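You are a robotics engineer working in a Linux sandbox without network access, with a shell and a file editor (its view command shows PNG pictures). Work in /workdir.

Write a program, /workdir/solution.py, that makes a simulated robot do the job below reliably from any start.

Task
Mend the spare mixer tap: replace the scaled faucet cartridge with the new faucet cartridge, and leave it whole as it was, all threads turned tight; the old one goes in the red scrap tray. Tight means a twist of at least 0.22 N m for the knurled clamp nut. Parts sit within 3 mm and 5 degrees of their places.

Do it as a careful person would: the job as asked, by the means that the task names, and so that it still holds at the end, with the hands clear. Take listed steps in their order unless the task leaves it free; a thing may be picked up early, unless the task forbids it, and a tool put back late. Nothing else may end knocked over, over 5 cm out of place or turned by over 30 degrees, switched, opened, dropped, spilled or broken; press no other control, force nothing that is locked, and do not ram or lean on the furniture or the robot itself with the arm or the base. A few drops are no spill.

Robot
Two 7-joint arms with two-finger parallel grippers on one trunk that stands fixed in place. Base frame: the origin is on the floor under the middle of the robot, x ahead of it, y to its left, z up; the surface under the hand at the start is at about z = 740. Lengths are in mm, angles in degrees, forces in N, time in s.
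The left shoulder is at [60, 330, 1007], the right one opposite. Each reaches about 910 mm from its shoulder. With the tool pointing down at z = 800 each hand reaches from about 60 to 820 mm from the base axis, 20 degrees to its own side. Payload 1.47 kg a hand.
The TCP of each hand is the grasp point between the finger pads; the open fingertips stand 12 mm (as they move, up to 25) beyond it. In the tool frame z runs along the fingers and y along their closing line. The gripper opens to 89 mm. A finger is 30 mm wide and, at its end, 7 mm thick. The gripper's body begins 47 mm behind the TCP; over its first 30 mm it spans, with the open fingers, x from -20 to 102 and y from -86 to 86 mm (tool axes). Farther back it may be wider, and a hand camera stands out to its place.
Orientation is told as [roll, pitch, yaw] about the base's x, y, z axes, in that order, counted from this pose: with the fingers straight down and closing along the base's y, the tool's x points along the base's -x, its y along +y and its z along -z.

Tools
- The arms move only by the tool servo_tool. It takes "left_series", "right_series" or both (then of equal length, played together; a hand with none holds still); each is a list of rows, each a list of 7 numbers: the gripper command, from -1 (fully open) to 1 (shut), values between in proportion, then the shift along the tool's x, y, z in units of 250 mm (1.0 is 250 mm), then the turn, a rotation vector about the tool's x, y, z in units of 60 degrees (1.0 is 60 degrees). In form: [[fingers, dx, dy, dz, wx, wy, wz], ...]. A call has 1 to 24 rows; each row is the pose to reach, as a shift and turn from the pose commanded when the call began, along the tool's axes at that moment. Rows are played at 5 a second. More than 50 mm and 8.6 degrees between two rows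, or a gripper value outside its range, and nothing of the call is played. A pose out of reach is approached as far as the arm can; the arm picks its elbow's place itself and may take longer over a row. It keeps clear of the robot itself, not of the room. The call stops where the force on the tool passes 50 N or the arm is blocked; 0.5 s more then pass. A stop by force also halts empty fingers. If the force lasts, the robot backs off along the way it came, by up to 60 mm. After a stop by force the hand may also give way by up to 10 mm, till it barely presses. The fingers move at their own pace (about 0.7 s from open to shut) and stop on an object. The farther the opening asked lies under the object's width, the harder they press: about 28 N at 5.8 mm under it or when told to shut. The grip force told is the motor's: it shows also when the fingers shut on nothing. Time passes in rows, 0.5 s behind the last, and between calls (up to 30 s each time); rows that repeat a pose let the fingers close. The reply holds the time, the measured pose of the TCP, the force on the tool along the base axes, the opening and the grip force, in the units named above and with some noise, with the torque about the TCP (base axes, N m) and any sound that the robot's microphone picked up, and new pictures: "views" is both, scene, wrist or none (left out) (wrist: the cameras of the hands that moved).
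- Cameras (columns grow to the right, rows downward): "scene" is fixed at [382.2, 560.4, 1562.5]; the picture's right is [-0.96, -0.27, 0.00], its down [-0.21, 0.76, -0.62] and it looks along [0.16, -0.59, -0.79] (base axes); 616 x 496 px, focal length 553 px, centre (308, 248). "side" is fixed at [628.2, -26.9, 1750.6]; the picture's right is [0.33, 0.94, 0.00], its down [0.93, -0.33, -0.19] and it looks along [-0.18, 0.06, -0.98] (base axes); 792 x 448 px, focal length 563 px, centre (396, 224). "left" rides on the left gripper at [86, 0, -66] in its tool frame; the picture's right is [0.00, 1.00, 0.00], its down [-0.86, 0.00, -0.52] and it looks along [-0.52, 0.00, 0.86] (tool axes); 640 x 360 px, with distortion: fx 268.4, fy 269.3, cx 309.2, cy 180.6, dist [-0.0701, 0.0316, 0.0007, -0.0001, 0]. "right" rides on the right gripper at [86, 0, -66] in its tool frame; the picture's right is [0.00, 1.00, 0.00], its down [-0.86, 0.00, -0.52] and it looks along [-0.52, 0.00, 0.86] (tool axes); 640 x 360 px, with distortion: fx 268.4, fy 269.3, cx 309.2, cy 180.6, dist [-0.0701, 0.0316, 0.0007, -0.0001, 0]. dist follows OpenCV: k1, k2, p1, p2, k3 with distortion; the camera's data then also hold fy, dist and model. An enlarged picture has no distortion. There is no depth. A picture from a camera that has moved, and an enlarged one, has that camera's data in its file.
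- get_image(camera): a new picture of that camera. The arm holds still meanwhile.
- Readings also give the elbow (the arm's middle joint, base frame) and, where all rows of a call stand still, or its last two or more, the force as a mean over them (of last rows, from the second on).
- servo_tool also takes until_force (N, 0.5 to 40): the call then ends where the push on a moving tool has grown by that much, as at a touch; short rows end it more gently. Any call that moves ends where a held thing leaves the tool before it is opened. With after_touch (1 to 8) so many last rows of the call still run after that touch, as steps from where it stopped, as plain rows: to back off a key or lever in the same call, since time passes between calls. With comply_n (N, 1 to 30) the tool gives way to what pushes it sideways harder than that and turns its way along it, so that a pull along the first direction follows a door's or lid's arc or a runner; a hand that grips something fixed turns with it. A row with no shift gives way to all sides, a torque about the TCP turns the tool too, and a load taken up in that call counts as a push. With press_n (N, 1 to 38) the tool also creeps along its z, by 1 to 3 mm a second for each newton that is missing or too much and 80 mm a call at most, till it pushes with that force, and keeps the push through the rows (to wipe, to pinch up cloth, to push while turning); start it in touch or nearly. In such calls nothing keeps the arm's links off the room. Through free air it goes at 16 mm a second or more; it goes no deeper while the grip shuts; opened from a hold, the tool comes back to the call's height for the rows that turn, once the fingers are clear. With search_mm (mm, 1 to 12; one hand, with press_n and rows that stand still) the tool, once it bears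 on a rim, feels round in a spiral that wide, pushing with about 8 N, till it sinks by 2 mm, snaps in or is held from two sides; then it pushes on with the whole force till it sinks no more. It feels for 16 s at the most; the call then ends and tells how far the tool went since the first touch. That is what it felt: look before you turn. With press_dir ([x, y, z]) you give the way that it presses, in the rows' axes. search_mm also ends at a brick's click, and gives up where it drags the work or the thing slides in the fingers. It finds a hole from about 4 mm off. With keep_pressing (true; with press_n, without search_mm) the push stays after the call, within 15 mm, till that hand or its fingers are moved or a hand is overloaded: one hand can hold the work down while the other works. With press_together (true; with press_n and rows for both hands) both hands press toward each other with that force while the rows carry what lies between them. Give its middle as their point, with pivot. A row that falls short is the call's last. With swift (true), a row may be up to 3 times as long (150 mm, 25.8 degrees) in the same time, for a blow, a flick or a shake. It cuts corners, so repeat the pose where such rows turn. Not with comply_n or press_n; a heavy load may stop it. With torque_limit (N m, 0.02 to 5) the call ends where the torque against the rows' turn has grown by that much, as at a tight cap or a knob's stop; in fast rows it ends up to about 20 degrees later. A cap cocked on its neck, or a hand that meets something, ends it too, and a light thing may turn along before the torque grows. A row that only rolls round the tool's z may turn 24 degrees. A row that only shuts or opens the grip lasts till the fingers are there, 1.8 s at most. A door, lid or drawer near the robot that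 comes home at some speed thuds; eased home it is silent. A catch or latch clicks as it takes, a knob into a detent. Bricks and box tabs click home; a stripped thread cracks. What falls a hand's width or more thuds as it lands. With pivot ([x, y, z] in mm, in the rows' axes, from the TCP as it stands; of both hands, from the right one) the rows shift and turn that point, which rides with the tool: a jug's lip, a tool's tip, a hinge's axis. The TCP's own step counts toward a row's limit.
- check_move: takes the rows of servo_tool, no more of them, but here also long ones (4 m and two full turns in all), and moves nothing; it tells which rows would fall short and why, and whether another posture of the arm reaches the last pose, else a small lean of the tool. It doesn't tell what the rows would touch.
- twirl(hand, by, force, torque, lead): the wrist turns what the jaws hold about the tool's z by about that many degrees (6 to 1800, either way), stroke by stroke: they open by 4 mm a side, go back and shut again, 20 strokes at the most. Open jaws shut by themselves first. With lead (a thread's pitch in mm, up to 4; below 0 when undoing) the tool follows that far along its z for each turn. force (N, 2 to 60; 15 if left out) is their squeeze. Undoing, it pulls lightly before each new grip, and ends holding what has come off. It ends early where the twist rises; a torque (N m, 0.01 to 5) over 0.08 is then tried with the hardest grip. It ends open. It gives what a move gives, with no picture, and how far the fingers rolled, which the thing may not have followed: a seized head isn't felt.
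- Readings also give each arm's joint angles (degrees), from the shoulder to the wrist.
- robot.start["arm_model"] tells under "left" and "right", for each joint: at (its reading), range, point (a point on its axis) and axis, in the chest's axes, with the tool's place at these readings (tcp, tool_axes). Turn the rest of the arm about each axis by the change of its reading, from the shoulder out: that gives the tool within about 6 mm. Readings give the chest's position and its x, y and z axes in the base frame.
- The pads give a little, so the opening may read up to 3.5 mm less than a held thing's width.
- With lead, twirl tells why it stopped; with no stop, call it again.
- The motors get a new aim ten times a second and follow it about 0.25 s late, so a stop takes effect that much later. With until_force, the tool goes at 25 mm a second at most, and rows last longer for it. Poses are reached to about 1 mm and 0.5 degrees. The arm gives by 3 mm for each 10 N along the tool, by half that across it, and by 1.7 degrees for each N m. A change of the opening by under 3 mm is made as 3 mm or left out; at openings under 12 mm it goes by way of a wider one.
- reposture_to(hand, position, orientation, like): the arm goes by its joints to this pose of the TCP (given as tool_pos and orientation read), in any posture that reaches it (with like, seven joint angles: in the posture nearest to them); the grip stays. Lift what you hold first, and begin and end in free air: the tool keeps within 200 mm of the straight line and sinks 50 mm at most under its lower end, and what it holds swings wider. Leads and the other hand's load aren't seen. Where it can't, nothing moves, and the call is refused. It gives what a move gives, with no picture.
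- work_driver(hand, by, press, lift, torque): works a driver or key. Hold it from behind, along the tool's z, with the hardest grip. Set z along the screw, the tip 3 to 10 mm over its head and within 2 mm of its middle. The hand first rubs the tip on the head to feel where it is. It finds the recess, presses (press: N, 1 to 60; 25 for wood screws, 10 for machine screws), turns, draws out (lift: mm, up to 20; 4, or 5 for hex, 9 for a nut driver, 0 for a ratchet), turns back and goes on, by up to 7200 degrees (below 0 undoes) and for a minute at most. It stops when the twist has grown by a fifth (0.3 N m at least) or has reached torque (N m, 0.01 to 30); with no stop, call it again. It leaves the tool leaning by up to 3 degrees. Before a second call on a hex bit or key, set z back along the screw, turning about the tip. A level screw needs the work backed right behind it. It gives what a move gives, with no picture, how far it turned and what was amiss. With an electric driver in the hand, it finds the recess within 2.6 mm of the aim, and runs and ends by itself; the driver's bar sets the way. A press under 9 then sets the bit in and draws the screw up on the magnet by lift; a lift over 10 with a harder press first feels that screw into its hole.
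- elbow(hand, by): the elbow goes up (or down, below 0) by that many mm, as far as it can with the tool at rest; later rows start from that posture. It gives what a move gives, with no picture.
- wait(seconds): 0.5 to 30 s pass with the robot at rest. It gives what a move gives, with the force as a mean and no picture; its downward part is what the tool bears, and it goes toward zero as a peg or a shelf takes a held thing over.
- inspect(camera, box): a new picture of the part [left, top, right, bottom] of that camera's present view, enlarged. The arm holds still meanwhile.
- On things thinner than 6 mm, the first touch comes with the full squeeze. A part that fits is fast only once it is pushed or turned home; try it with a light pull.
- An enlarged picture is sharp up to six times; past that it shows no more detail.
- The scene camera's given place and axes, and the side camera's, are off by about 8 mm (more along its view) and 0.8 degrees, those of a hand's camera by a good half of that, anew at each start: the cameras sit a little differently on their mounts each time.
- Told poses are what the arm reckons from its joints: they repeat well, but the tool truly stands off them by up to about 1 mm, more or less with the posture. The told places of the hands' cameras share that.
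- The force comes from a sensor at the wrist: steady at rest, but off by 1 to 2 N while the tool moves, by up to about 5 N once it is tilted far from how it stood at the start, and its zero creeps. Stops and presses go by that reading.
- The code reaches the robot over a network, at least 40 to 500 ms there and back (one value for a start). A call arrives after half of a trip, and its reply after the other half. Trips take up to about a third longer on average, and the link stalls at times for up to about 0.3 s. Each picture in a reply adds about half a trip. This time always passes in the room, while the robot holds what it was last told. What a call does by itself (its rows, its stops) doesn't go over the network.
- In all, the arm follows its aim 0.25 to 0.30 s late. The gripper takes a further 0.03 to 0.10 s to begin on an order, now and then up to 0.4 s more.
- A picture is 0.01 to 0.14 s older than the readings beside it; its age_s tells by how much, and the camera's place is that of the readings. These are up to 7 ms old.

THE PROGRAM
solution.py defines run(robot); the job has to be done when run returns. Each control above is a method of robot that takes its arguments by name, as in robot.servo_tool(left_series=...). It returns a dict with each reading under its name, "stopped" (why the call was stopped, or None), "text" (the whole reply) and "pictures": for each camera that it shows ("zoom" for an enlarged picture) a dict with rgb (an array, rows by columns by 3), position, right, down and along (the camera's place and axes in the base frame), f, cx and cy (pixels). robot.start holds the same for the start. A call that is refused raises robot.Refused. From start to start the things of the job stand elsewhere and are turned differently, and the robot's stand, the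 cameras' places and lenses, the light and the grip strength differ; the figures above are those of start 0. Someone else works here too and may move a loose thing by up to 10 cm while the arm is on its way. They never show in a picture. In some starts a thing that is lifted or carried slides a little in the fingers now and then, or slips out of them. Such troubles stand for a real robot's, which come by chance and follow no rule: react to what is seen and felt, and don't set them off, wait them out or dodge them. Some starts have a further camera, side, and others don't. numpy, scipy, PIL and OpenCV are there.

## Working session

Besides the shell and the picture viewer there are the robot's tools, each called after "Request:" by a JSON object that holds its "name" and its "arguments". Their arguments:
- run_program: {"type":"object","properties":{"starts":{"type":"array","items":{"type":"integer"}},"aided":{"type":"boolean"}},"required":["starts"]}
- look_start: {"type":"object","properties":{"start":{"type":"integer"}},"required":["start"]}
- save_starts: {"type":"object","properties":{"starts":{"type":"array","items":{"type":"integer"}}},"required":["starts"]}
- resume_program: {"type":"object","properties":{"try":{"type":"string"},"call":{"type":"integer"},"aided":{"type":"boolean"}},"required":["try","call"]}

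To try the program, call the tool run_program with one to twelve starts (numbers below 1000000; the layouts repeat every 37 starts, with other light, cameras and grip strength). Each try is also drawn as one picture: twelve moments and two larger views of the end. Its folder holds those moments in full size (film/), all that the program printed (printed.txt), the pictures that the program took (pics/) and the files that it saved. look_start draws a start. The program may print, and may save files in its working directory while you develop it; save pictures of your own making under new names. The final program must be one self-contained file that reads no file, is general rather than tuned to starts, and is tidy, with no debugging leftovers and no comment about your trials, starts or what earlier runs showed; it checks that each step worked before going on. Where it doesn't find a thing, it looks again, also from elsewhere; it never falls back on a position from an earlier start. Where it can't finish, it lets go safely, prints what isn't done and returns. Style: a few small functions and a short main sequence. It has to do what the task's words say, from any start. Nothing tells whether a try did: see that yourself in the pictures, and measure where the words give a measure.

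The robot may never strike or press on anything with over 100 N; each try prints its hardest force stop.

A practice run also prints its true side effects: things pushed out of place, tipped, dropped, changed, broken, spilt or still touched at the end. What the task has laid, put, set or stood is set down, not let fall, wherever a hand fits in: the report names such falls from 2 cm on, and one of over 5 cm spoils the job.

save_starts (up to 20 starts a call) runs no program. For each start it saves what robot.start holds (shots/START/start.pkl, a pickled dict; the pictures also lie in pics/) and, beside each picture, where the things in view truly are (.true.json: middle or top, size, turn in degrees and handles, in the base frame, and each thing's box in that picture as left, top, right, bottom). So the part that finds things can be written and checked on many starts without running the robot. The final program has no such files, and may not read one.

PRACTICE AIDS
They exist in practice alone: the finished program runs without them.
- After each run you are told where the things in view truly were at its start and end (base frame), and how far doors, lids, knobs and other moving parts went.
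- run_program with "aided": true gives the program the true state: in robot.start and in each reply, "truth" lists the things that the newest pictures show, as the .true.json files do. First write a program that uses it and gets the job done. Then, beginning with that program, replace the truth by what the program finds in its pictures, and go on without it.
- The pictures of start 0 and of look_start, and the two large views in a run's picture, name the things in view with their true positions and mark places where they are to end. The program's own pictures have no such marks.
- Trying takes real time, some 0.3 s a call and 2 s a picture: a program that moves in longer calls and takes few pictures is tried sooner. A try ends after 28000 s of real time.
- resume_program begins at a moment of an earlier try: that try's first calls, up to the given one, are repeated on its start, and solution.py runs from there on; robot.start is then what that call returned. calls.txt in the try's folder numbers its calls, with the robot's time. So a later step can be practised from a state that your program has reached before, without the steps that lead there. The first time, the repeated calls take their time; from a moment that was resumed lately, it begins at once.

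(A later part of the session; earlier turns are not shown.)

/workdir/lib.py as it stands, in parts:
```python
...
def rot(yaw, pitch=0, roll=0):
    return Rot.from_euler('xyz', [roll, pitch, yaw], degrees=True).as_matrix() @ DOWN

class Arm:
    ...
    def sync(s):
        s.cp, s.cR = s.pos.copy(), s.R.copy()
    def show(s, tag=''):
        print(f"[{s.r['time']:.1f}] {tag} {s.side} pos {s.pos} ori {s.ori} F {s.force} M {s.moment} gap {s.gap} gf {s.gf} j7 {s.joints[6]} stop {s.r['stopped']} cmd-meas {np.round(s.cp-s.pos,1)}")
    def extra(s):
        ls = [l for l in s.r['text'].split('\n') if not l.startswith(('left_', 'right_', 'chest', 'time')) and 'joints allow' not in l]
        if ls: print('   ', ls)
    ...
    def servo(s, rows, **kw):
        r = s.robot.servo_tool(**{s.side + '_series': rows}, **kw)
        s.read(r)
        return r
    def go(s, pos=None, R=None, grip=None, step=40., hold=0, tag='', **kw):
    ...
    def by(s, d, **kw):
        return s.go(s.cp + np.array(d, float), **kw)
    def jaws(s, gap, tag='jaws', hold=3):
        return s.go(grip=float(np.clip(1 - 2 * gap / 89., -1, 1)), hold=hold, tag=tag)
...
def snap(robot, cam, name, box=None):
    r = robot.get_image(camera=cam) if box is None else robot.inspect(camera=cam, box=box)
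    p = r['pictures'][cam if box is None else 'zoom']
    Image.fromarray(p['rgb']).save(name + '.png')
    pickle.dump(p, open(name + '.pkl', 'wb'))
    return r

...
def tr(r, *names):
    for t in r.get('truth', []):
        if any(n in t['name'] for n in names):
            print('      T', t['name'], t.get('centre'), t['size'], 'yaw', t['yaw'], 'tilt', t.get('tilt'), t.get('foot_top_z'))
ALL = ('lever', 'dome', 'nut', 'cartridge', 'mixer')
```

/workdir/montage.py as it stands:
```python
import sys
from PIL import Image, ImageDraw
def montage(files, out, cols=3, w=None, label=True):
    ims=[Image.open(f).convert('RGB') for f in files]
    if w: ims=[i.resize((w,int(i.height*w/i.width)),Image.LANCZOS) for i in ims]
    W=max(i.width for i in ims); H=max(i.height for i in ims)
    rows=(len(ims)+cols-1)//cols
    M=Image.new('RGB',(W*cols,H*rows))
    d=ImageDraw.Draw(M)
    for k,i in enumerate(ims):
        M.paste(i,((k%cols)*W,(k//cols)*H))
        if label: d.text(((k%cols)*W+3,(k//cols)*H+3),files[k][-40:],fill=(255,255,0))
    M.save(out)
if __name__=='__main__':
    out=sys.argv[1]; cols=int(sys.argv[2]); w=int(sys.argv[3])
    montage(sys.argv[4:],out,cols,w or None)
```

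```bash
cd /workdir; tail -3 runs/004_start0/calls.txt; R=runs/005_start0; grep -v "stopped in row" $R/printed.txt | cut -c1-400 | grep -v "\]  left\|jaws left"; grep TIP $R/printed.txt | cut -c1-140; python3 montage.py tmp/m2.png 4 450 $R/s?.png
```

```text
71 78.6 s inspect
72 79.0 s get_image
73 79.1 s inspect
[130.6]  right pos [558.4 -20.  939.8] ori [-0.1, 0.0, -89.9] F [-0.1 -0.2  0.2] M [ 0.02 -0.02 -0.01] gap 88.9 gf 0.0 j7 -69.8 stop None cmd-meas [-0.4  0.5  0.2]
[132.2] jaws right pos [558.5 -20.  939.8] ori [-0.1, 0.0, -89.9] F [-0.1 -0.1  0.1] M [ 0.01 -0.02 -0.01] gap 60.1 gf 0.1 j7 -69.7 stop None cmd-meas [-0.5  0.5  0.2]
[135.3]  right pos [557.6 -19.9 879.4] ori [-0.1, 0.0, -89.9] F [-0.1  0.4  0. ] M [-0.06 -0.03 -0.01] gap 60.1 gf 0.1 j7 -71.8 stop None cmd-meas [0.4 0.4 0.6]
[136.9] jaws right pos [558.  -19.4 879.8] ori [-0.1, 0.0, -89.9] F [1.6 0.8 0.1] M [ 0.08 -0.24 -0.02] gap 47.2 gf 27.7 j7 -71.8 stop None cmd-meas [ 0.  -0.1  0.2]
[138.1] wait right pos [558.  -19.4 879.8] ori [-0.1, 0.0, -89.9] F [1.5 0.8 0.2] M [ 0.1  -0.37 -0.03] gap 47.2 gf 27.5 j7 -71.8 stop None cmd-meas [ 0.  -0.1  0.2]
      T new faucet cartridge [450.0, -236.0, 784.0] [35.0, 38.0, 72.0] yaw 171.0 tilt 0 [748.0, 820.0]
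      T knurled clamp nut [558.0, -20.0, 863.0] [47.0, 47.0, 16.0] yaw -90.0 tilt 0 [855.0, 871.0]
      T faucet dome [419.0, -130.0, 764.0] [54.0, 54.0, 33.0] yaw -90.0 tilt 0 [748.0, 781.0]
      T spare faucet lever [404.0, 129.0, 757.0] [35.0, 103.0, 31.0] yaw -90.0 tilt 20 [724.0, 790.0]
      T scaled faucet cartridge [559.0, -20.0, 868.0] [35.0, 38.0, 72.0] yaw -90.0 tilt 0 [832.0, 904.0]
      T spare mixer tap [523.0, -20.0, 807.0] [190.0, 170.0, 118.0] yaw -90.0 tilt 0 [748.0, 866.0]
[174.2] twirl right pos [558.  -19.2 881.4] ori [0.2, -0.2, -90.2] F [ 0.  -0.1  0.3] M [ 0.   -0.01 -0.01] gap 71.0 gf 0.0 j7 -61.5 stop None cmd-meas [0. 0. 0.]
    ['fingers rolled: -360.0', 'strokes: 4']
      T knurled clamp nut [558.0, -20.0, 865.0] [47.0, 47.0, 16.0] yaw -90.0 tilt 0 [857.0, 873.0]
      T spare mixer tap [523.0, -20.0, 807.0] [190.0, 170.0, 118.0] yaw -90.0 tilt 0 [748.0, 866.0]
[210.2] twirl right pos [557.9 -19.  883.6] ori [0.8, -0.4, -89.8] F [0.  0.  0.2] M [ 0.   -0.01 -0.01] gap 71.0 gf 0.1 j7 -56.4 stop None cmd-meas [0. 0. 0.]
    ['fingers rolled: -360.0', 'strokes: 4']
      T knurled clamp nut [558.0, -20.0, 866.0] [47.0, 47.0, 16.0] yaw -90.0 tilt 0 [858.0, 874.0]
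      T spare mixer tap [523.0, -20.0, 807.0] [190.0, 170.0, 118.0] yaw -90.0 tilt 0 [748.0, 866.0]
[249.9] twirl right pos [557.9 -19.2 886.3] ori [0.7, -0.2, -89.4] F [0.1 0.  0.2] M [-0.02  0.03 -0.01] gap 71.0 gf 0.1 j7 -52.5 stop None cmd-meas [0. 0. 0.]
    ['fingers rolled: -360.0', 'strokes: 4']
      T knurled clamp nut [558.0, -20.0, 868.0] [47.0, 47.0, 16.0] yaw -89.0 tilt 0 [860.0, 876.0]
      T spare mixer tap [523.0, -20.0, 807.0] [190.0, 170.0, 118.0] yaw -90.0 tilt 0 [748.0, 866.0]
[87.2] TIP 89 left pos [470.1 330.2 760. ] ori [-0.2, 0.0, 0.1] F [0.  0.9 1.7] M [-0.1  0.   0. ] gap 88.9 gf 0.1 j7 -153.7 stop stopped in
[92.9] TIP 70 left pos [470.3 329.5 766.7] ori [0.0, 0.0, 0.1] F [-0.1  0.1  0.4] M [-0.02 -0.01  0.01] gap 69.8 gf 0.0 j7 -154.1 stop stopp
[98.3] TIP 55 left pos [469.8 330.5 770.1] ori [0.0, 0.0, 0.1] F [0.  0.4 0.4] M [-0.03  0.    0.  ] gap 55.0 gf 0.1 j7 -154.2 stop stopped 
[103.6] TIP 47 left pos [470.3 329.4 771.3] ori [0.0, 0.0, 0.1] F [0.  0.3 0.6] M [ 0.    0.02 -0.01] gap 46.8 gf 0.7 j7 -153.6 stop stopped
[108.7] TIP 35 left pos [469.9 330.9 772.8] ori [0.0, -0.1, 0.1] F [0.1 0.2 0.2] M [-0.01  0.    0.  ] gap 34.7 gf 0.0 j7 -153.5 stop stoppe
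[113.8] TIP 22 left pos [470.5 329.1 773.2] ori [0.0, -0.1, 0.0] F [-0.1  0.3  0.3] M [-0.04  0.02  0.  ] gap 21.8 gf 0.0 j7 -152.7 stop sto
[119.0] TIP 10 left pos [469.5 329.9 773.1] ori [0.1, -0.1, 0.0] F [0.  0.3 0.4] M [-0.03  0.    0.  ] gap 10.1 gf 0.0 j7 -152.2 stop stoppe
[124.2] TIP 0 left pos [469.9 330.5 772.5] ori [0.1, -0.1, 0.0] F [-0.4  0.4  1. ] M [-0.03  0.02  0.  ] gap 0.0 gf 22.7 j7 -151.6 stop stop
```

```bash
cd /workdir
cat >> lib.py <<'EOF'

def roll(a, deg, dz=0.0, per=23.0, grip=None, tag='roll', hold=0, **kw):
    if grip is not None: a.grip = grip
    n = int(np.ceil(abs(deg) / per))
    rows = [[a.grip, 0, 0, dz * k / n / 250, 0, 0, deg * k / n / 60] for k in range(1, n + 1)]
    rows += [rows[-1]] * hold
    r = a.servo(rows, **kw)
    if r['stopped'] or 'press_n' in kw or 'comply_n' in kw: a.sync()
    else:
        a.cp = a.cp + a.cR @ np.array([0, 0, dz]); a.cR = a.cR @ Rot.from_euler('z', deg, degrees=True).as_matrix()
    a.show(tag); a.extra()
    return r
EOF
cat > exp.py <<'EOF'
import time
def run(robot):
    t0 = time.time()
    c = np.array([558., -19.5])
    a = Arm(robot, 'right'); b = Arm(robot, 'left')
    b.go([300, 450, 1100], rot(0), grip=-1)
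    a.go([*c, 940], rot(0))
    roll(a, 300, grip=1 - 2 * 60 / 89)
    a.go([*c, 880], rot(60), step=15)
    a.jaws(0, hold=0)
    print('wall', time.time() - t0)
    for k in range(6): roll(a, -2, hold=2)
    z = 880
    for k in range(8):
        roll(a, -288 if k == 0 else -300, dz=-1.25)
        a.by([0, 0, 1.5], hold=2, tag='pull')
        tr(a.r, 'nut')
        if a.force[2] > -1.5:
            a.by([0, 0, 1.5], hold=2, tag='pull')
            if a.force[2] > -1.5: break
            a.by([0, 0, -1.5])
        a.by([0, 0, -1.5])
        a.jaws(60, hold=0)
        roll(a, 300)
        a.jaws(0, hold=0)
        print('wall', time.time() - t0)
    a.by([0, 0, 60], step=8)
    tr(snap(robot, 'right', 'r1'), *ALL)
    print('wall', time.time() - t0)
    a.go([430, -130 + 110, 950], rot(0))
    a.go([380, -130 + 110, 950], rot(0))
    a.go([380, -20, 790])
    a.go([380, -20, 765], step=5, until_force=3, tag='touch')
    a.jaws(70, hold=0)
    a.go([380, -20, 950])
    a.go([*c, 940], grip=-1)
    tr(snap(robot, 'right', 'r2'), *ALL)
    a.go([*c, 940], rot(-90)); a.go([*c, 940], rot(-170))
    print('wall', time.time() - t0)
    tr(snap(robot, 'right', 'r3', [220, 110, 400, 290]), *ALL)
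    print('wall', time.time() - t0)
    a.go([*c, 940], rot(-90)); a.go([*c, 940], rot(0))
EOF
cat lib.py exp.py > solution.py
```

```text
(no output)
```

Request:
{"name": "resume_program", "arguments": {"try": "runs/004_start0", "call": 73, "aided": true}}

```text
start 0: the program ran to its end; ended at 164 s after 49 calls; force stops 0; side effects: none; picture: runs/006_start0/film.png
truly, at the start (base frame, mm): new faucet cartridge middle [450.0, -236.0, 784.0], turned 171.0 degrees; faucet dome middle [558.0, -20.0, 869.0], turned -90.0 degrees; spare faucet lever middle [524.0, -20.0, 906.0], turned -90.0 degrees; scrap top [568.0, 270.0, 752.0], turned -90.0 degrees; spare mixer tap middle [523.0, -20.0, 807.0], turned -90.0 degrees; faucet board middle [498.0, -20.0, 744.0], turned -90.0 degrees
truly, at the end (base frame, mm): new faucet cartridge middle [450.0, -236.0, 784.0], turned 171.0 degrees; knurled clamp nut middle [380.0, -21.0, 756.0], turned 30.0 degrees; faucet dome middle [420.0, -130.0, 764.0], turned -90.0 degrees; spare faucet lever middle [404.0, 129.0, 757.0], turned -90.0 degrees; scaled faucet cartridge middle [560.0, -20.0, 868.0], turned -90.0 degrees; scrap top [568.0, 270.0, 752.0], turned -90.0 degrees; spare mixer tap middle [523.0, -20.0, 807.0], turned -90.0 degrees; faucet board middle [498.0, -20.0, 744.0], turned -90.0 degrees; faucet leaflet middle [830.0, -27.0, 873.0], turned -106.0 degrees; red scrap tray middle [568.0, 270.0, 760.0], turned -90.0 degrees; lavender guest soap middle [767.0, 330.0, 759.0], turned -86.0 degrees
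on the tool changed by as much as was asked; the commanded pose now lies on the row's line, as far along as the tool got"]
[148.8] jaws right pos [380.2 -20.8 773.2] ori [0.0, 0.1, 0.0] F [-0.1  0.   0.2] M [-0.02 -0.02  0.  ] gap 69.8 gf 0.1 j7 -142.7 stop None cmd-meas [0.  0.1 0. ]
[150.5]  right pos [379.7 -19.9 949.5] ori [0.0, 0.0, 0.0] F [0.3 0.1 0.1] M [-0.02  0.04 -0.01] gap 69.8 gf 0.0 j7 -135.0 stop None cmd-meas [ 0.3 -0.1  0.5]
[152.2]  right pos [558.1 -19.4 940.1] ori [0.0, 0.2, 0.1] F [0.1 0.1 0.3] M [-0.02 -0.01 -0.02] gap 88.9 gf 0.0 j7 -154.8 stop None cmd-meas [-0.1 -0.1 -0.1]
      T new faucet cartridge [450.0, -236.0, 784.0] [35.0, 38.0, 72.0] yaw 171.0 tilt 0 [748.0, 820.0]
      T knurled clamp nut [380.0, -21.0, 756.0] [47.0, 47.0, 16.0] yaw 30.0 tilt 0 [748.0, 764.0]
      T faucet dome [420.0, -130.0, 764.0] [54.0, 54.0, 33.0] yaw -90.0 tilt 0 [748.0, 781.0]
      T spare faucet lever [404.0, 129.0, 757.0] [35.0, 103.0, 31.0] yaw -90.0 tilt 20 [724.0, 790.0]
      T scaled faucet cartridge [560.0, -20.0, 868.0] [35.0, 38.0, 72.0] yaw -90.0 tilt 0 [832.0, 904.0]
      T spare mixer tap [523.0, -20.0, 807.0] [190.0, 170.0, 118.0] yaw -90.0 tilt 0 [748.0, 866.0]
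[155.3]  right pos [557.8 -19.4 939.7] ori [-0.1, -0.1, -90.2] F [-0.3  0.   0.2] M [ 0.   -0.04  0.01] gap 88.9 gf 0.0 j7 -69.5 stop None cmd-meas [ 0.2 -0.1  0.3]
[158.0]  right pos [558.1 -19.1 940.7] ori [0.1, -0.1, -170.3] F [-0.1  0.   0.2] M [ 0.   -0.02  0.  ] gap 88.9 gf 0.0 j7 5.9 stop None cmd-meas [-0.1 -0.4 -0.7]
wall 308.9887981414795
      T new faucet cartridge [450.0, -236.0, 784.0] [35.0, 38.0, 72.0] yaw 171.0 tilt 0 [748.0, 820.0]
      T knurled clamp nut [380.0, -21.0, 756.0] [47.0, 47.0, 16.0] yaw 30.0 tilt 0 [748.0, 764.0]
      T faucet dome [420.0, -130.0, 764.0] [54.0, 54.0, 33.0] yaw -90.0 tilt 0 [748.0, 781.0]
      T spare faucet lever [404.0, 129.0, 757.0] [35.0, 103.0, 31.0] yaw -90.0 tilt 20 [724.0, 790.0]
      T scaled faucet cartridge [560.0, -20.0, 868.0] [35.0, 38.0, 72.0] yaw -90.0 tilt 0 [832.0, 904.0]
      T spare mixer tap [523.0, -20.0, 807.0] [190.0, 170.0, 118.0] yaw -90.0 tilt 0 [748.0, 866.0]
wall 311.0266373157501
[161.0]  right pos [557.7 -18.7 940.3] ori [0.2, 0.0, -89.8] F [0.2 0.1 0.3] M [-0.01  0.02  0.  ] gap 88.9 gf 0.1 j7 -69.5 stop None cmd-meas [ 0.3 -0.8 -0.3]
[163.9]  right pos [557.9 -19.3 939.6] ori [-0.1, -0.1, 0.2] F [0.1 0.1 0. ] M [0.   0.02 0.  ] gap 88.9 gf 0.2 j7 -154.4 stop None cmd-meas [ 0.1 -0.2  0.4]
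```

```bash
cd /workdir; R=runs/006_start0; grep -v "stopped in row" $R/printed.txt | cut -c1-200 | grep -v "T new\|T faucet dome\|T spare faucet"; python3 montage.py tmp/m2.png 3 0 $R/r?.png
```

```text
[80.9]  left pos [ 299.5  450.5 1099.5] ori [-0.2, -0.1, 0.1] F [0.3 0.  0.1] M [-0.01  0.04  0.  ] gap 88.9 gf 0.1 j7 -162.8 stop None cmd-meas [ 0.5 -0.5  0.5]
[81.8]  right pos [558.1 -19.9 940.3] ori [-0.1, -0.1, 0.1] F [0.  0.2 0.3] M [-0.04  0.   -0.02] gap 88.9 gf 0.0 j7 -155.4 stop None cmd-meas [-0.1  0.4 -0.3]
[85.2] roll right pos [558.4 -19.9 939.8] ori [-0.1, 0.0, 59.5] F [-0.2  0.   0.2] M [-0.01 -0.04  0.  ] gap 60.1 gf 0.1 j7 124.8 stop None cmd-meas [-0.4  0.4  0.2]
[86.7]  right pos [558.3 -19.7 880.1] ori [0.0, 0.1, 59.8] F [ 0.  -0.2  0.3] M [0.03 0.   0.  ] gap 60.1 gf 0.2 j7 122.7 stop None cmd-meas [-0.3  0.2 -0.1]
[88.3] jaws right pos [557.7 -19.1 880.4] ori [0.1, 0.0, 59.9] F [-2.3  2.6  1.7] M [-0.11  0.03  0.04] gap 47.2 gf 28.4 j7 122.6 stop None cmd-meas [ 0.3 -0.4 -0.4]
wall 27.149275302886963
[89.5] roll right pos [557.7 -19.1 880.4] ori [0.1, 0.0, 62.2] F [0.3 2.6 0.4] M [ 0.02 -0.35 -0.06] gap 47.2 gf 27.9 j7 120.5 stop None cmd-meas [ 0.3 -0.4 -0.4]
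[90.8] roll right pos [557.7 -19.2 880.4] ori [0.1, -0.1, 63.7] F [1.2 2.5 0.1] M [0.14 0.09 0.  ] gap 47.2 gf 27.7 j7 119.0 stop None cmd-meas [ 0.3 -0.3 -0.4]
[92.1] roll right pos [557.7 -19.2 880.4] ori [0.1, -0.2, 66.1] F [-1.3  2.7  1.4] M [-0.02  0.27  0.02] gap 47.2 gf 27.5 j7 116.3 stop None cmd-meas [ 0.3 -0.3 -0.4]
[93.3] roll right pos [557.8 -19.2 880.4] ori [0.1, 0.0, 68.1] F [-2.5  3.1  1.5] M [ 0.   -0.06 -0.01] gap 47.2 gf 27.7 j7 114.5 stop None cmd-meas [ 0.2 -0.3 -0.4]
[94.6] roll right pos [557.8 -19.3 880.4] ori [0.1, -0.1, 70.0] F [-2.3  3.   1.9] M [-0.08  0.13  0.  ] gap 47.2 gf 27.4 j7 112.7 stop None cmd-meas [ 0.2 -0.2 -0.4]
[95.8] roll right pos [557.8 -19.4 880.5] ori [0.1, -0.2, 71.8] F [1.3 2.7 0.3] M [ 0.13  0.03 -0.01] gap 47.2 gf 27.9 j7 110.9 stop None cmd-meas [ 0.2 -0.1 -0.5]
[99.1] roll right pos [558.  -19.5 882.1] ori [0.2, 0.0, 0.3] F [-1.9  2.   2.5] M [-0.06  0.08 -0.04] gap 47.2 gf 28.3 j7 -155.8 stop None cmd-meas [ 0.   0.  -0.9]
[100.5] pull right pos [558.  -19.5 882.1] ori [0.2, 0.0, 0.0] F [ 1.4  2.3 -3.7] M [ 0.12 -0.19  0.03] gap 47.2 gf 28.0 j7 -155.5 stop None cmd-meas [0.  0.  0.6]
      T knurled clamp nut [558.0, -20.0, 865.0] [47.0, 47.0, 16.0] yaw -150.0 tilt 0 [857.0, 873.0]
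[101.4]  right pos [558.  -19.5 882.1] ori [0.2, 0.0, 0.0] F [-0.9  0.3  0.6] M [-0.37  0.14 -0.02] gap 47.2 gf 28.0 j7 -155.5 stop None cmd-meas [ 0.   0.  -0.9]
[102.4] jaws right pos [558.3 -19.8 881.5] ori [0.2, 0.0, 0.0] F [-0.2  0.1  0.3] M [-0.02 -0.03  0.  ] gap 60.1 gf 0.0 j7 -155.5 stop None cmd-meas [-0.3  0.3 -0.2]
[105.9] roll right pos [558.1 -19.7 881.4] ori [0.0, -0.2, 59.8] F [0.1 0.4 0.3] M [-0.06  0.    0.  ] gap 60.1 gf 0.1 j7 122.3 stop None cmd-meas [-0.1  0.2 -0.1]
[107.7] jaws right pos [557.8 -19.6 881.3] ori [0.1, -0.1, 59.9] F [-2.3 -1.3  0.2] M [ 0.08 -0.12  0.  ] gap 47.2 gf 27.3 j7 122.2 stop None cmd-meas [ 0.2  0.1 -0. ]
wall 115.02783036231995
[111.2] roll right pos [557.6 -19.5 882.8] ori [0.2, 0.0, 0.0] F [-0.3  2.7  0.1] M [-0.04 -0.01 -0.02] gap 47.2 gf 27.4 j7 -155.5 stop None cmd-meas [ 0.4  0.  -0.3]
[112.4] pull right pos [557.6 -19.5 882.8] ori [0.2, 0.0, 0.0] F [-2.6  0.6 -0.6] M [ 0.   -0.06  0.04] gap 47.2 gf 27.6 j7 -155.5 stop None cmd-meas [0.4 0.  1.2]
      T knurled clamp nut [558.0, -20.0, 866.0] [47.0, 47.0, 16.0] yaw 150.0 tilt 0 [858.0, 874.0]
[113.7] pull right pos [557.6 -19.5 882.8] ori [0.2, 0.0, -0.2] F [ 1.2  2.2 -6.1] M [ 0.   -0.07  0.04] gap 47.2 gf 28.0 j7 -155.3 stop None cmd-meas [0.4 0.  2.7]
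[114.5]  right pos [557.6 -19.5 882.8] ori [0.1, 0.0, -0.2] F [-0.7  0.6 -3.6] M [-0.06  0.    0.04] gap 47.2 gf 28.2 j7 -155.3 stop None cmd-meas [0.4 0.  1.2]
[115.4]  right pos [557.6 -19.5 882.8] ori [0.1, 0.0, -0.2] F [-1.1  0.1  0.2] M [-0.07  0.02  0.04] gap 47.2 gf 27.8 j7 -155.3 stop None cmd-meas [ 0.4  0.  -0.3]
[116.5] jaws right pos [558.3 -19.5 882.6] ori [0.1, 0.0, -0.2] F [0.1 0.1 0.2] M [-0.03  0.   -0.01] gap 60.1 gf 0.1 j7 -155.3 stop None cmd-meas [-0.3  0.  -0.1]
[119.9] roll right pos [557.9 -19.6 882.6] ori [-0.1, -0.1, 59.7] F [0.  0.  0.2] M [-0.01 -0.01  0.  ] gap 60.1 gf 0.1 j7 122.5 stop None cmd-meas [ 0.1  0.1 -0.1]
[121.5] jaws right pos [557.6 -19.6 882.5] ori [0.1, 0.0, 59.8] F [-3.5 -1.   0.9] M [-0.02 -0.06  0.02] gap 47.2 gf 28.0 j7 122.4 stop None cmd-meas [0.4 0.1 0. ]
wall 171.10392332077026
[125.0] roll right pos [557.6 -19.5 884.2] ori [0.1, 0.0, -0.1] F [-0.3  2.   0. ] M [-0.01 -0.01 -0.04] gap 47.2 gf 27.1 j7 -155.5 stop None cmd-meas [ 0.4  0.  -0.5]
[126.3] pull right pos [557.6 -19.5 884.2] ori [0.1, 0.0, -0.1] F [ 0.4  0.8 -2.3] M [ 0.   -0.01  0.02] gap 47.2 gf 28.1 j7 -155.4 stop None cmd-meas [0.4 0.  1. ]
      T knurled clamp nut [558.0, -20.0, 867.0] [47.0, 47.0, 16.0] yaw 90.0 tilt 0 [859.0, 875.0]
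[127.1]  right pos [557.6 -19.5 884.2] ori [0.1, 0.0, -0.1] F [-0.6  0.2 -0.1] M [-0.03  0.01  0.02] gap 47.2 gf 27.7 j7 -155.4 stop None cmd-meas [ 0.4  0.  -0.5]
[128.2] jaws right pos [558.  -19.7 883.4] ori [0.1, 0.0, -0.1] F [0.  0.  0.1] M [ 0.   -0.01 -0.01] gap 60.1 gf 0.0 j7 -155.5 stop None cmd-meas [0.  0.2 0.4]
[131.7] roll right pos [558.2 -20.1 884. ] ori [0.0, -0.1, 59.8] F [0.1 0.  0.1] M [-0.01  0.01  0.  ] gap 60.1 gf 0.0 j7 122.3 stop None cmd-meas [-0.2  0.6 -0.2]
[133.4] jaws right pos [557.7 -19.7 884.1] ori [0.1, 0.0, 60.0] F [-3.5 -1.   0.8] M [-0.02 -0.07  0.01] gap 47.2 gf 27.5 j7 122.2 stop None cmd-meas [ 0.3  0.2 -0.4]
wall 217.2100682258606
[136.9] roll right pos [558.  -20.  885.4] ori [0.0, 0.1, 0.2] F [0.1 0.2 0.8] M [ 0.01 -0.02 -0.01] gap 47.2 gf 28.0 j7 -156.0 stop None cmd-meas [ 0.   0.5 -0.4]
[138.1] pull right pos [557.8 -20.  886.1] ori [0.0, 0.1, 0.0] F [-0.1  0.  -0.8] M [-0.01  0.   -0.01] gap 47.2 gf 27.6 j7 -155.8 stop None cmd-meas [0.2 0.5 0.4]
      T knurled clamp nut [558.0, -21.0, 869.0] [47.0, 47.0, 16.0] yaw 30.0 tilt 0 [861.0, 877.0]
[139.4] pull right pos [558. -20. 888.] ori [0.0, 0.1, 0.0] F [-0.1 -0.1 -0.8] M [ 0.    0.   -0.02] gap 47.2 gf 27.6 j7 -155.8 stop None cmd-meas [0.  0.5 0. ]
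[141.7]  right pos [558.8 -20.1 948.3] ori [0.0, 0.1, 0.0] F [-0.2 -0.2 -1. ] M [ 0.01 -0.04  0.  ] gap 47.2 gf 27.8 j7 -154.4 stop None cmd-meas [-0.8  0.6 -0.3]
      T knurled clamp nut [559.0, -21.0, 931.0] [47.0, 47.0, 16.0] yaw 30.0 tilt 0 [923.0, 939.0]
      T scaled faucet cartridge [560.0, -20.0, 868.0] [35.0, 38.0, 72.0] yaw -90.0 tilt 0 [832.0, 904.0]
      T spare mixer tap [523.0, -20.0, 807.0] [190.0, 170.0, 118.0] yaw -90.0 tilt 0 [748.0, 866.0]
wall 256.75109100341797
[143.6]  right pos [430.1 -20.  950. ] ori [0.0, 0.1, 0.0] F [ 0.1  0.  -0.7] M [-0.01  0.    0.  ] gap 47.2 gf 27.2 j7 -141.1 stop None cmd-meas [-0.1  0.   0. ]
[144.7]  right pos [380.1 -20.4 949.9] ori [0.0, 0.1, 0.0] F [ 0.  -0.2 -0.7] M [0.02 0.   0.  ] gap 47.2 gf 27.5 j7 -135.1 stop None cmd-meas [-0.1  0.4  0.1]
[146.1]  right pos [380.1 -20.1 790.7] ori [0.0, 0.1, 0.0] F [-0.2  0.2 -1.1] M [-0.04 -0.03  0.  ] gap 47.2 gf 27.7 j7 -141.6 stop None cmd-meas [-0.1  0.1 -0.7]
[148.8] jaws right pos [380.2 -20.8 773.2] ori [0.0, 0.1, 0.0] F [-0.1  0.   0.2] M [-0.02 -0.02  0.  ] gap 69.8 gf 0.1 j7 -142.7 stop None cmd-meas [0.  0.1 0. ]
[150.5]  right pos [379.7 -19.9 949.5] ori [0.0, 0.0, 0.0] F [0.3 0.1 0.1] M [-0.02  0.04 -0.01] gap 69.8 gf 0.0 j7 -135.0 stop None cmd-meas [ 0.3 -0.1  0.5]
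[152.2]  right pos [558.1 -19.4 940.1] ori [0.0, 0.2, 0.1] F [0.1 0.1 0.3] M [-0.02 -0.01 -0.02] gap 88.9 gf 0.0 j7 -154.8 stop None cmd-meas [-0.1 -0.1 -0.1]
      T knurled clamp nut [380.0, -21.0, 756.0] [47.0, 47.0, 16.0] yaw 30.0 tilt 0 [748.0, 764.0]
      T scaled faucet cartridge [560.0, -20.0, 868.0] [35.0, 38.0, 72.0] yaw -90.0 tilt 0 [832.0, 904.0]
      T spare mixer tap [523.0, -20.0, 807.0] [190.0, 170.0, 118.0] yaw -90.0 tilt 0 [748.0, 866.0]
[155.3]  right pos [557.8 -19.4 939.7] ori [-0.1, -0.1, -90.2] F [-0.3  0.   0.2] M [ 0.   -0.04  0.01] gap 88.9 gf 0.0 j7 -69.5 stop None cmd-meas [ 0.2 -0.1  0.3]
[158.0]  right pos [558.1 -19.1 940.7] ori [0.1, -0.1, -170.3] F [-0.1  0.   0.2] M [ 0.   -0.02  0.  ] gap 88.9 gf 0.0 j7 5.9 stop None cmd-meas [-0.1 -0.4 -0.7]
wall 308.9887981414795
      T knurled clamp nut [380.0, -21.0, 756.0] [47.0, 47.0, 16.0] yaw 30.0 tilt 0 [748.0, 764.0]
      T scaled faucet cartridge [560.0, -20.0, 868.0] [35.0, 38.0, 72.0] yaw -90.0 tilt 0 [832.0, 904.0]
      T spare mixer tap [523.0, -20.0, 807.0] [190.0, 170.0, 118.0] yaw -90.0 tilt 0 [748.0, 866.0]
wall 311.0266373157501
[161.0]  right pos [557.7 -18.7 940.3] ori [0.2, 0.0, -89.8] F [0.2 0.1 0.3] M [-0.01  0.02  0.  ] gap 88.9 gf 0.1 j7 -69.5 stop None cmd-meas [ 0.3 -0.8 -0.3]
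[163.9]  right pos [557.9 -19.3 939.6] ori [-0.1, -0.1, 0.2] F [0.1 0.1 0. ] M [0.   0.02 0.  ] gap 88.9 gf 0.2 j7 -154.4 stop None cmd-meas [ 0.1 -0.2  0.4]
```

View /workdir/tmp/m2.png

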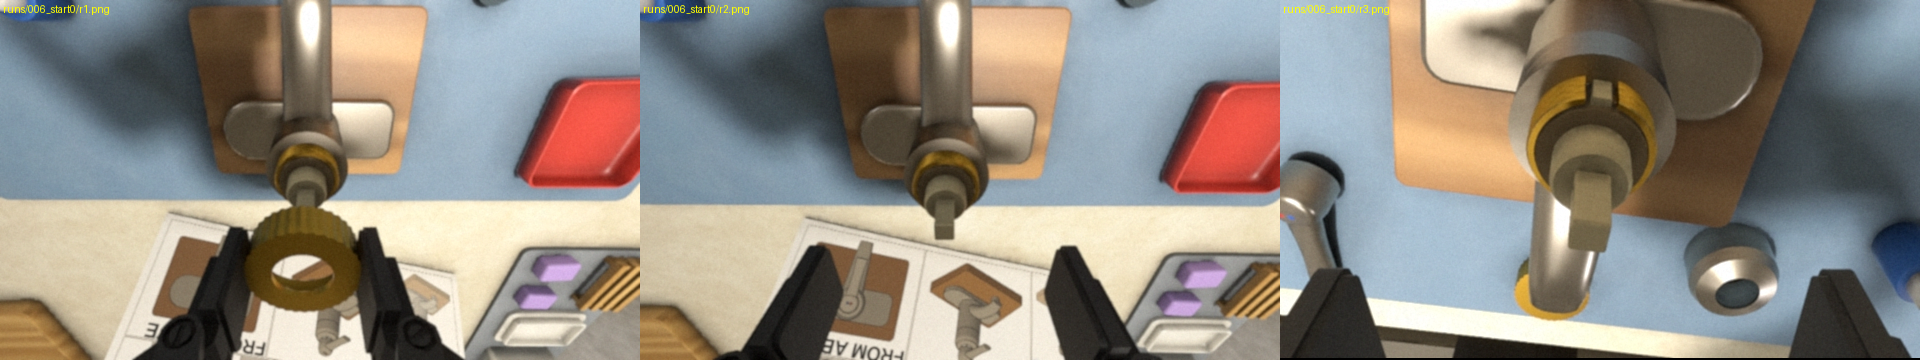

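```bash
cd /workdir
cat > viz.py <<'EOF'
import numpy as np, cv2, pickle, json
from PIL import Image
def loadp(f):
    if f.endswith('.pkl'): return pickle.load(open(f,'rb'))
    p=json.load(open(f[:-4]+'.json')); p={k:(np.array(v) if isinstance(v,list) else v) for k,v in p.items()}
    p['rgb']=np.array(Image.open(f).convert('RGB')); return p
def proj(p,X):
    d=np.array(X,float)-p['position']; z=d@p['along']
    return np.stack([p['cx']+p['f']*(d@p['right'])/z, p['cy']+p.get('fy',p['f'])*(d@p['down'])/z],-1)
def circ(c,r,z,n=60):
    t=np.linspace(0,2*np.pi,n); return np.stack([c[0]+r*np.cos(t),c[1]+r*np.sin(t),z+0*t],-1)
def draw(p,curves,s=2,off=(0,0),crop=None):
    im=cv2.resize(p['rgb'],None,fx=s,fy=s,interpolation=cv2.INTER_CUBIC)
    for c in curves:
        q=(proj(p,c)+off)*s
        for u in q: cv2.circle(im,(int(u[0]),int(u[1])),1,(255,0,255),-1)
    if crop: im=im[crop[1]*s:crop[3]*s,crop[0]*s:crop[2]*s]
    return im
EOF
python3 - <<'EOF'
from viz import *
p=loadp('runs/002_start0/pics/008_zoom.png'); c=(450,-236)
print(proj(p,[450,-236,820]))
off=np.array([313,148.5])-proj(p,[450,-236,820])
sq=lambda z,h=5:np.array([[c[0]+h*np.sqrt(2)*np.cos(a),c[1]+h*np.sqrt(2)*np.sin(a),z] for a in np.radians(171+45+90*np.arange(4))])
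a=draw(p,[circ(c,17.5,748),circ(c,17.5,784),circ(c,11.5,784),circ(c,11.5,798),sq(820),sq(798)],3,off,(200,110,400,370))
p=loadp('runs/002_start0/pics/007_zoom.png'); c=(558,-20)
off=np.array([238,64.5])-proj(p,[558,-20,921])
def rect(x0,x1,y0,y1,z):
    P=np.array([[x0,y0,z],[x1,y0,z],[x1,y1,z],[x0,y1,z],[x0,y0,z]],float); return np.concatenate([np.linspace(P[i],P[i+1],30) for i in range(4)])
b=draw(p,[circ(c,27,852),circ(c,27,876),circ(c,20,885),circ(c,17.5,890),circ(c,14,921),rect(458,608,-115,75,768),rect(458,608,-115,75,748)],2,off,(60,20,520,496))
H=max(a.shape[0],b.shape[0]); pad=lambda i:np.pad(i,((0,H-i.shape[0]),(0,0),(0,0)))
Image.fromarray(np.hstack([pad(a),pad(b)])).save('tmp/m.png')
EOF
```

```text
[268.47224278 150.44537893]
```

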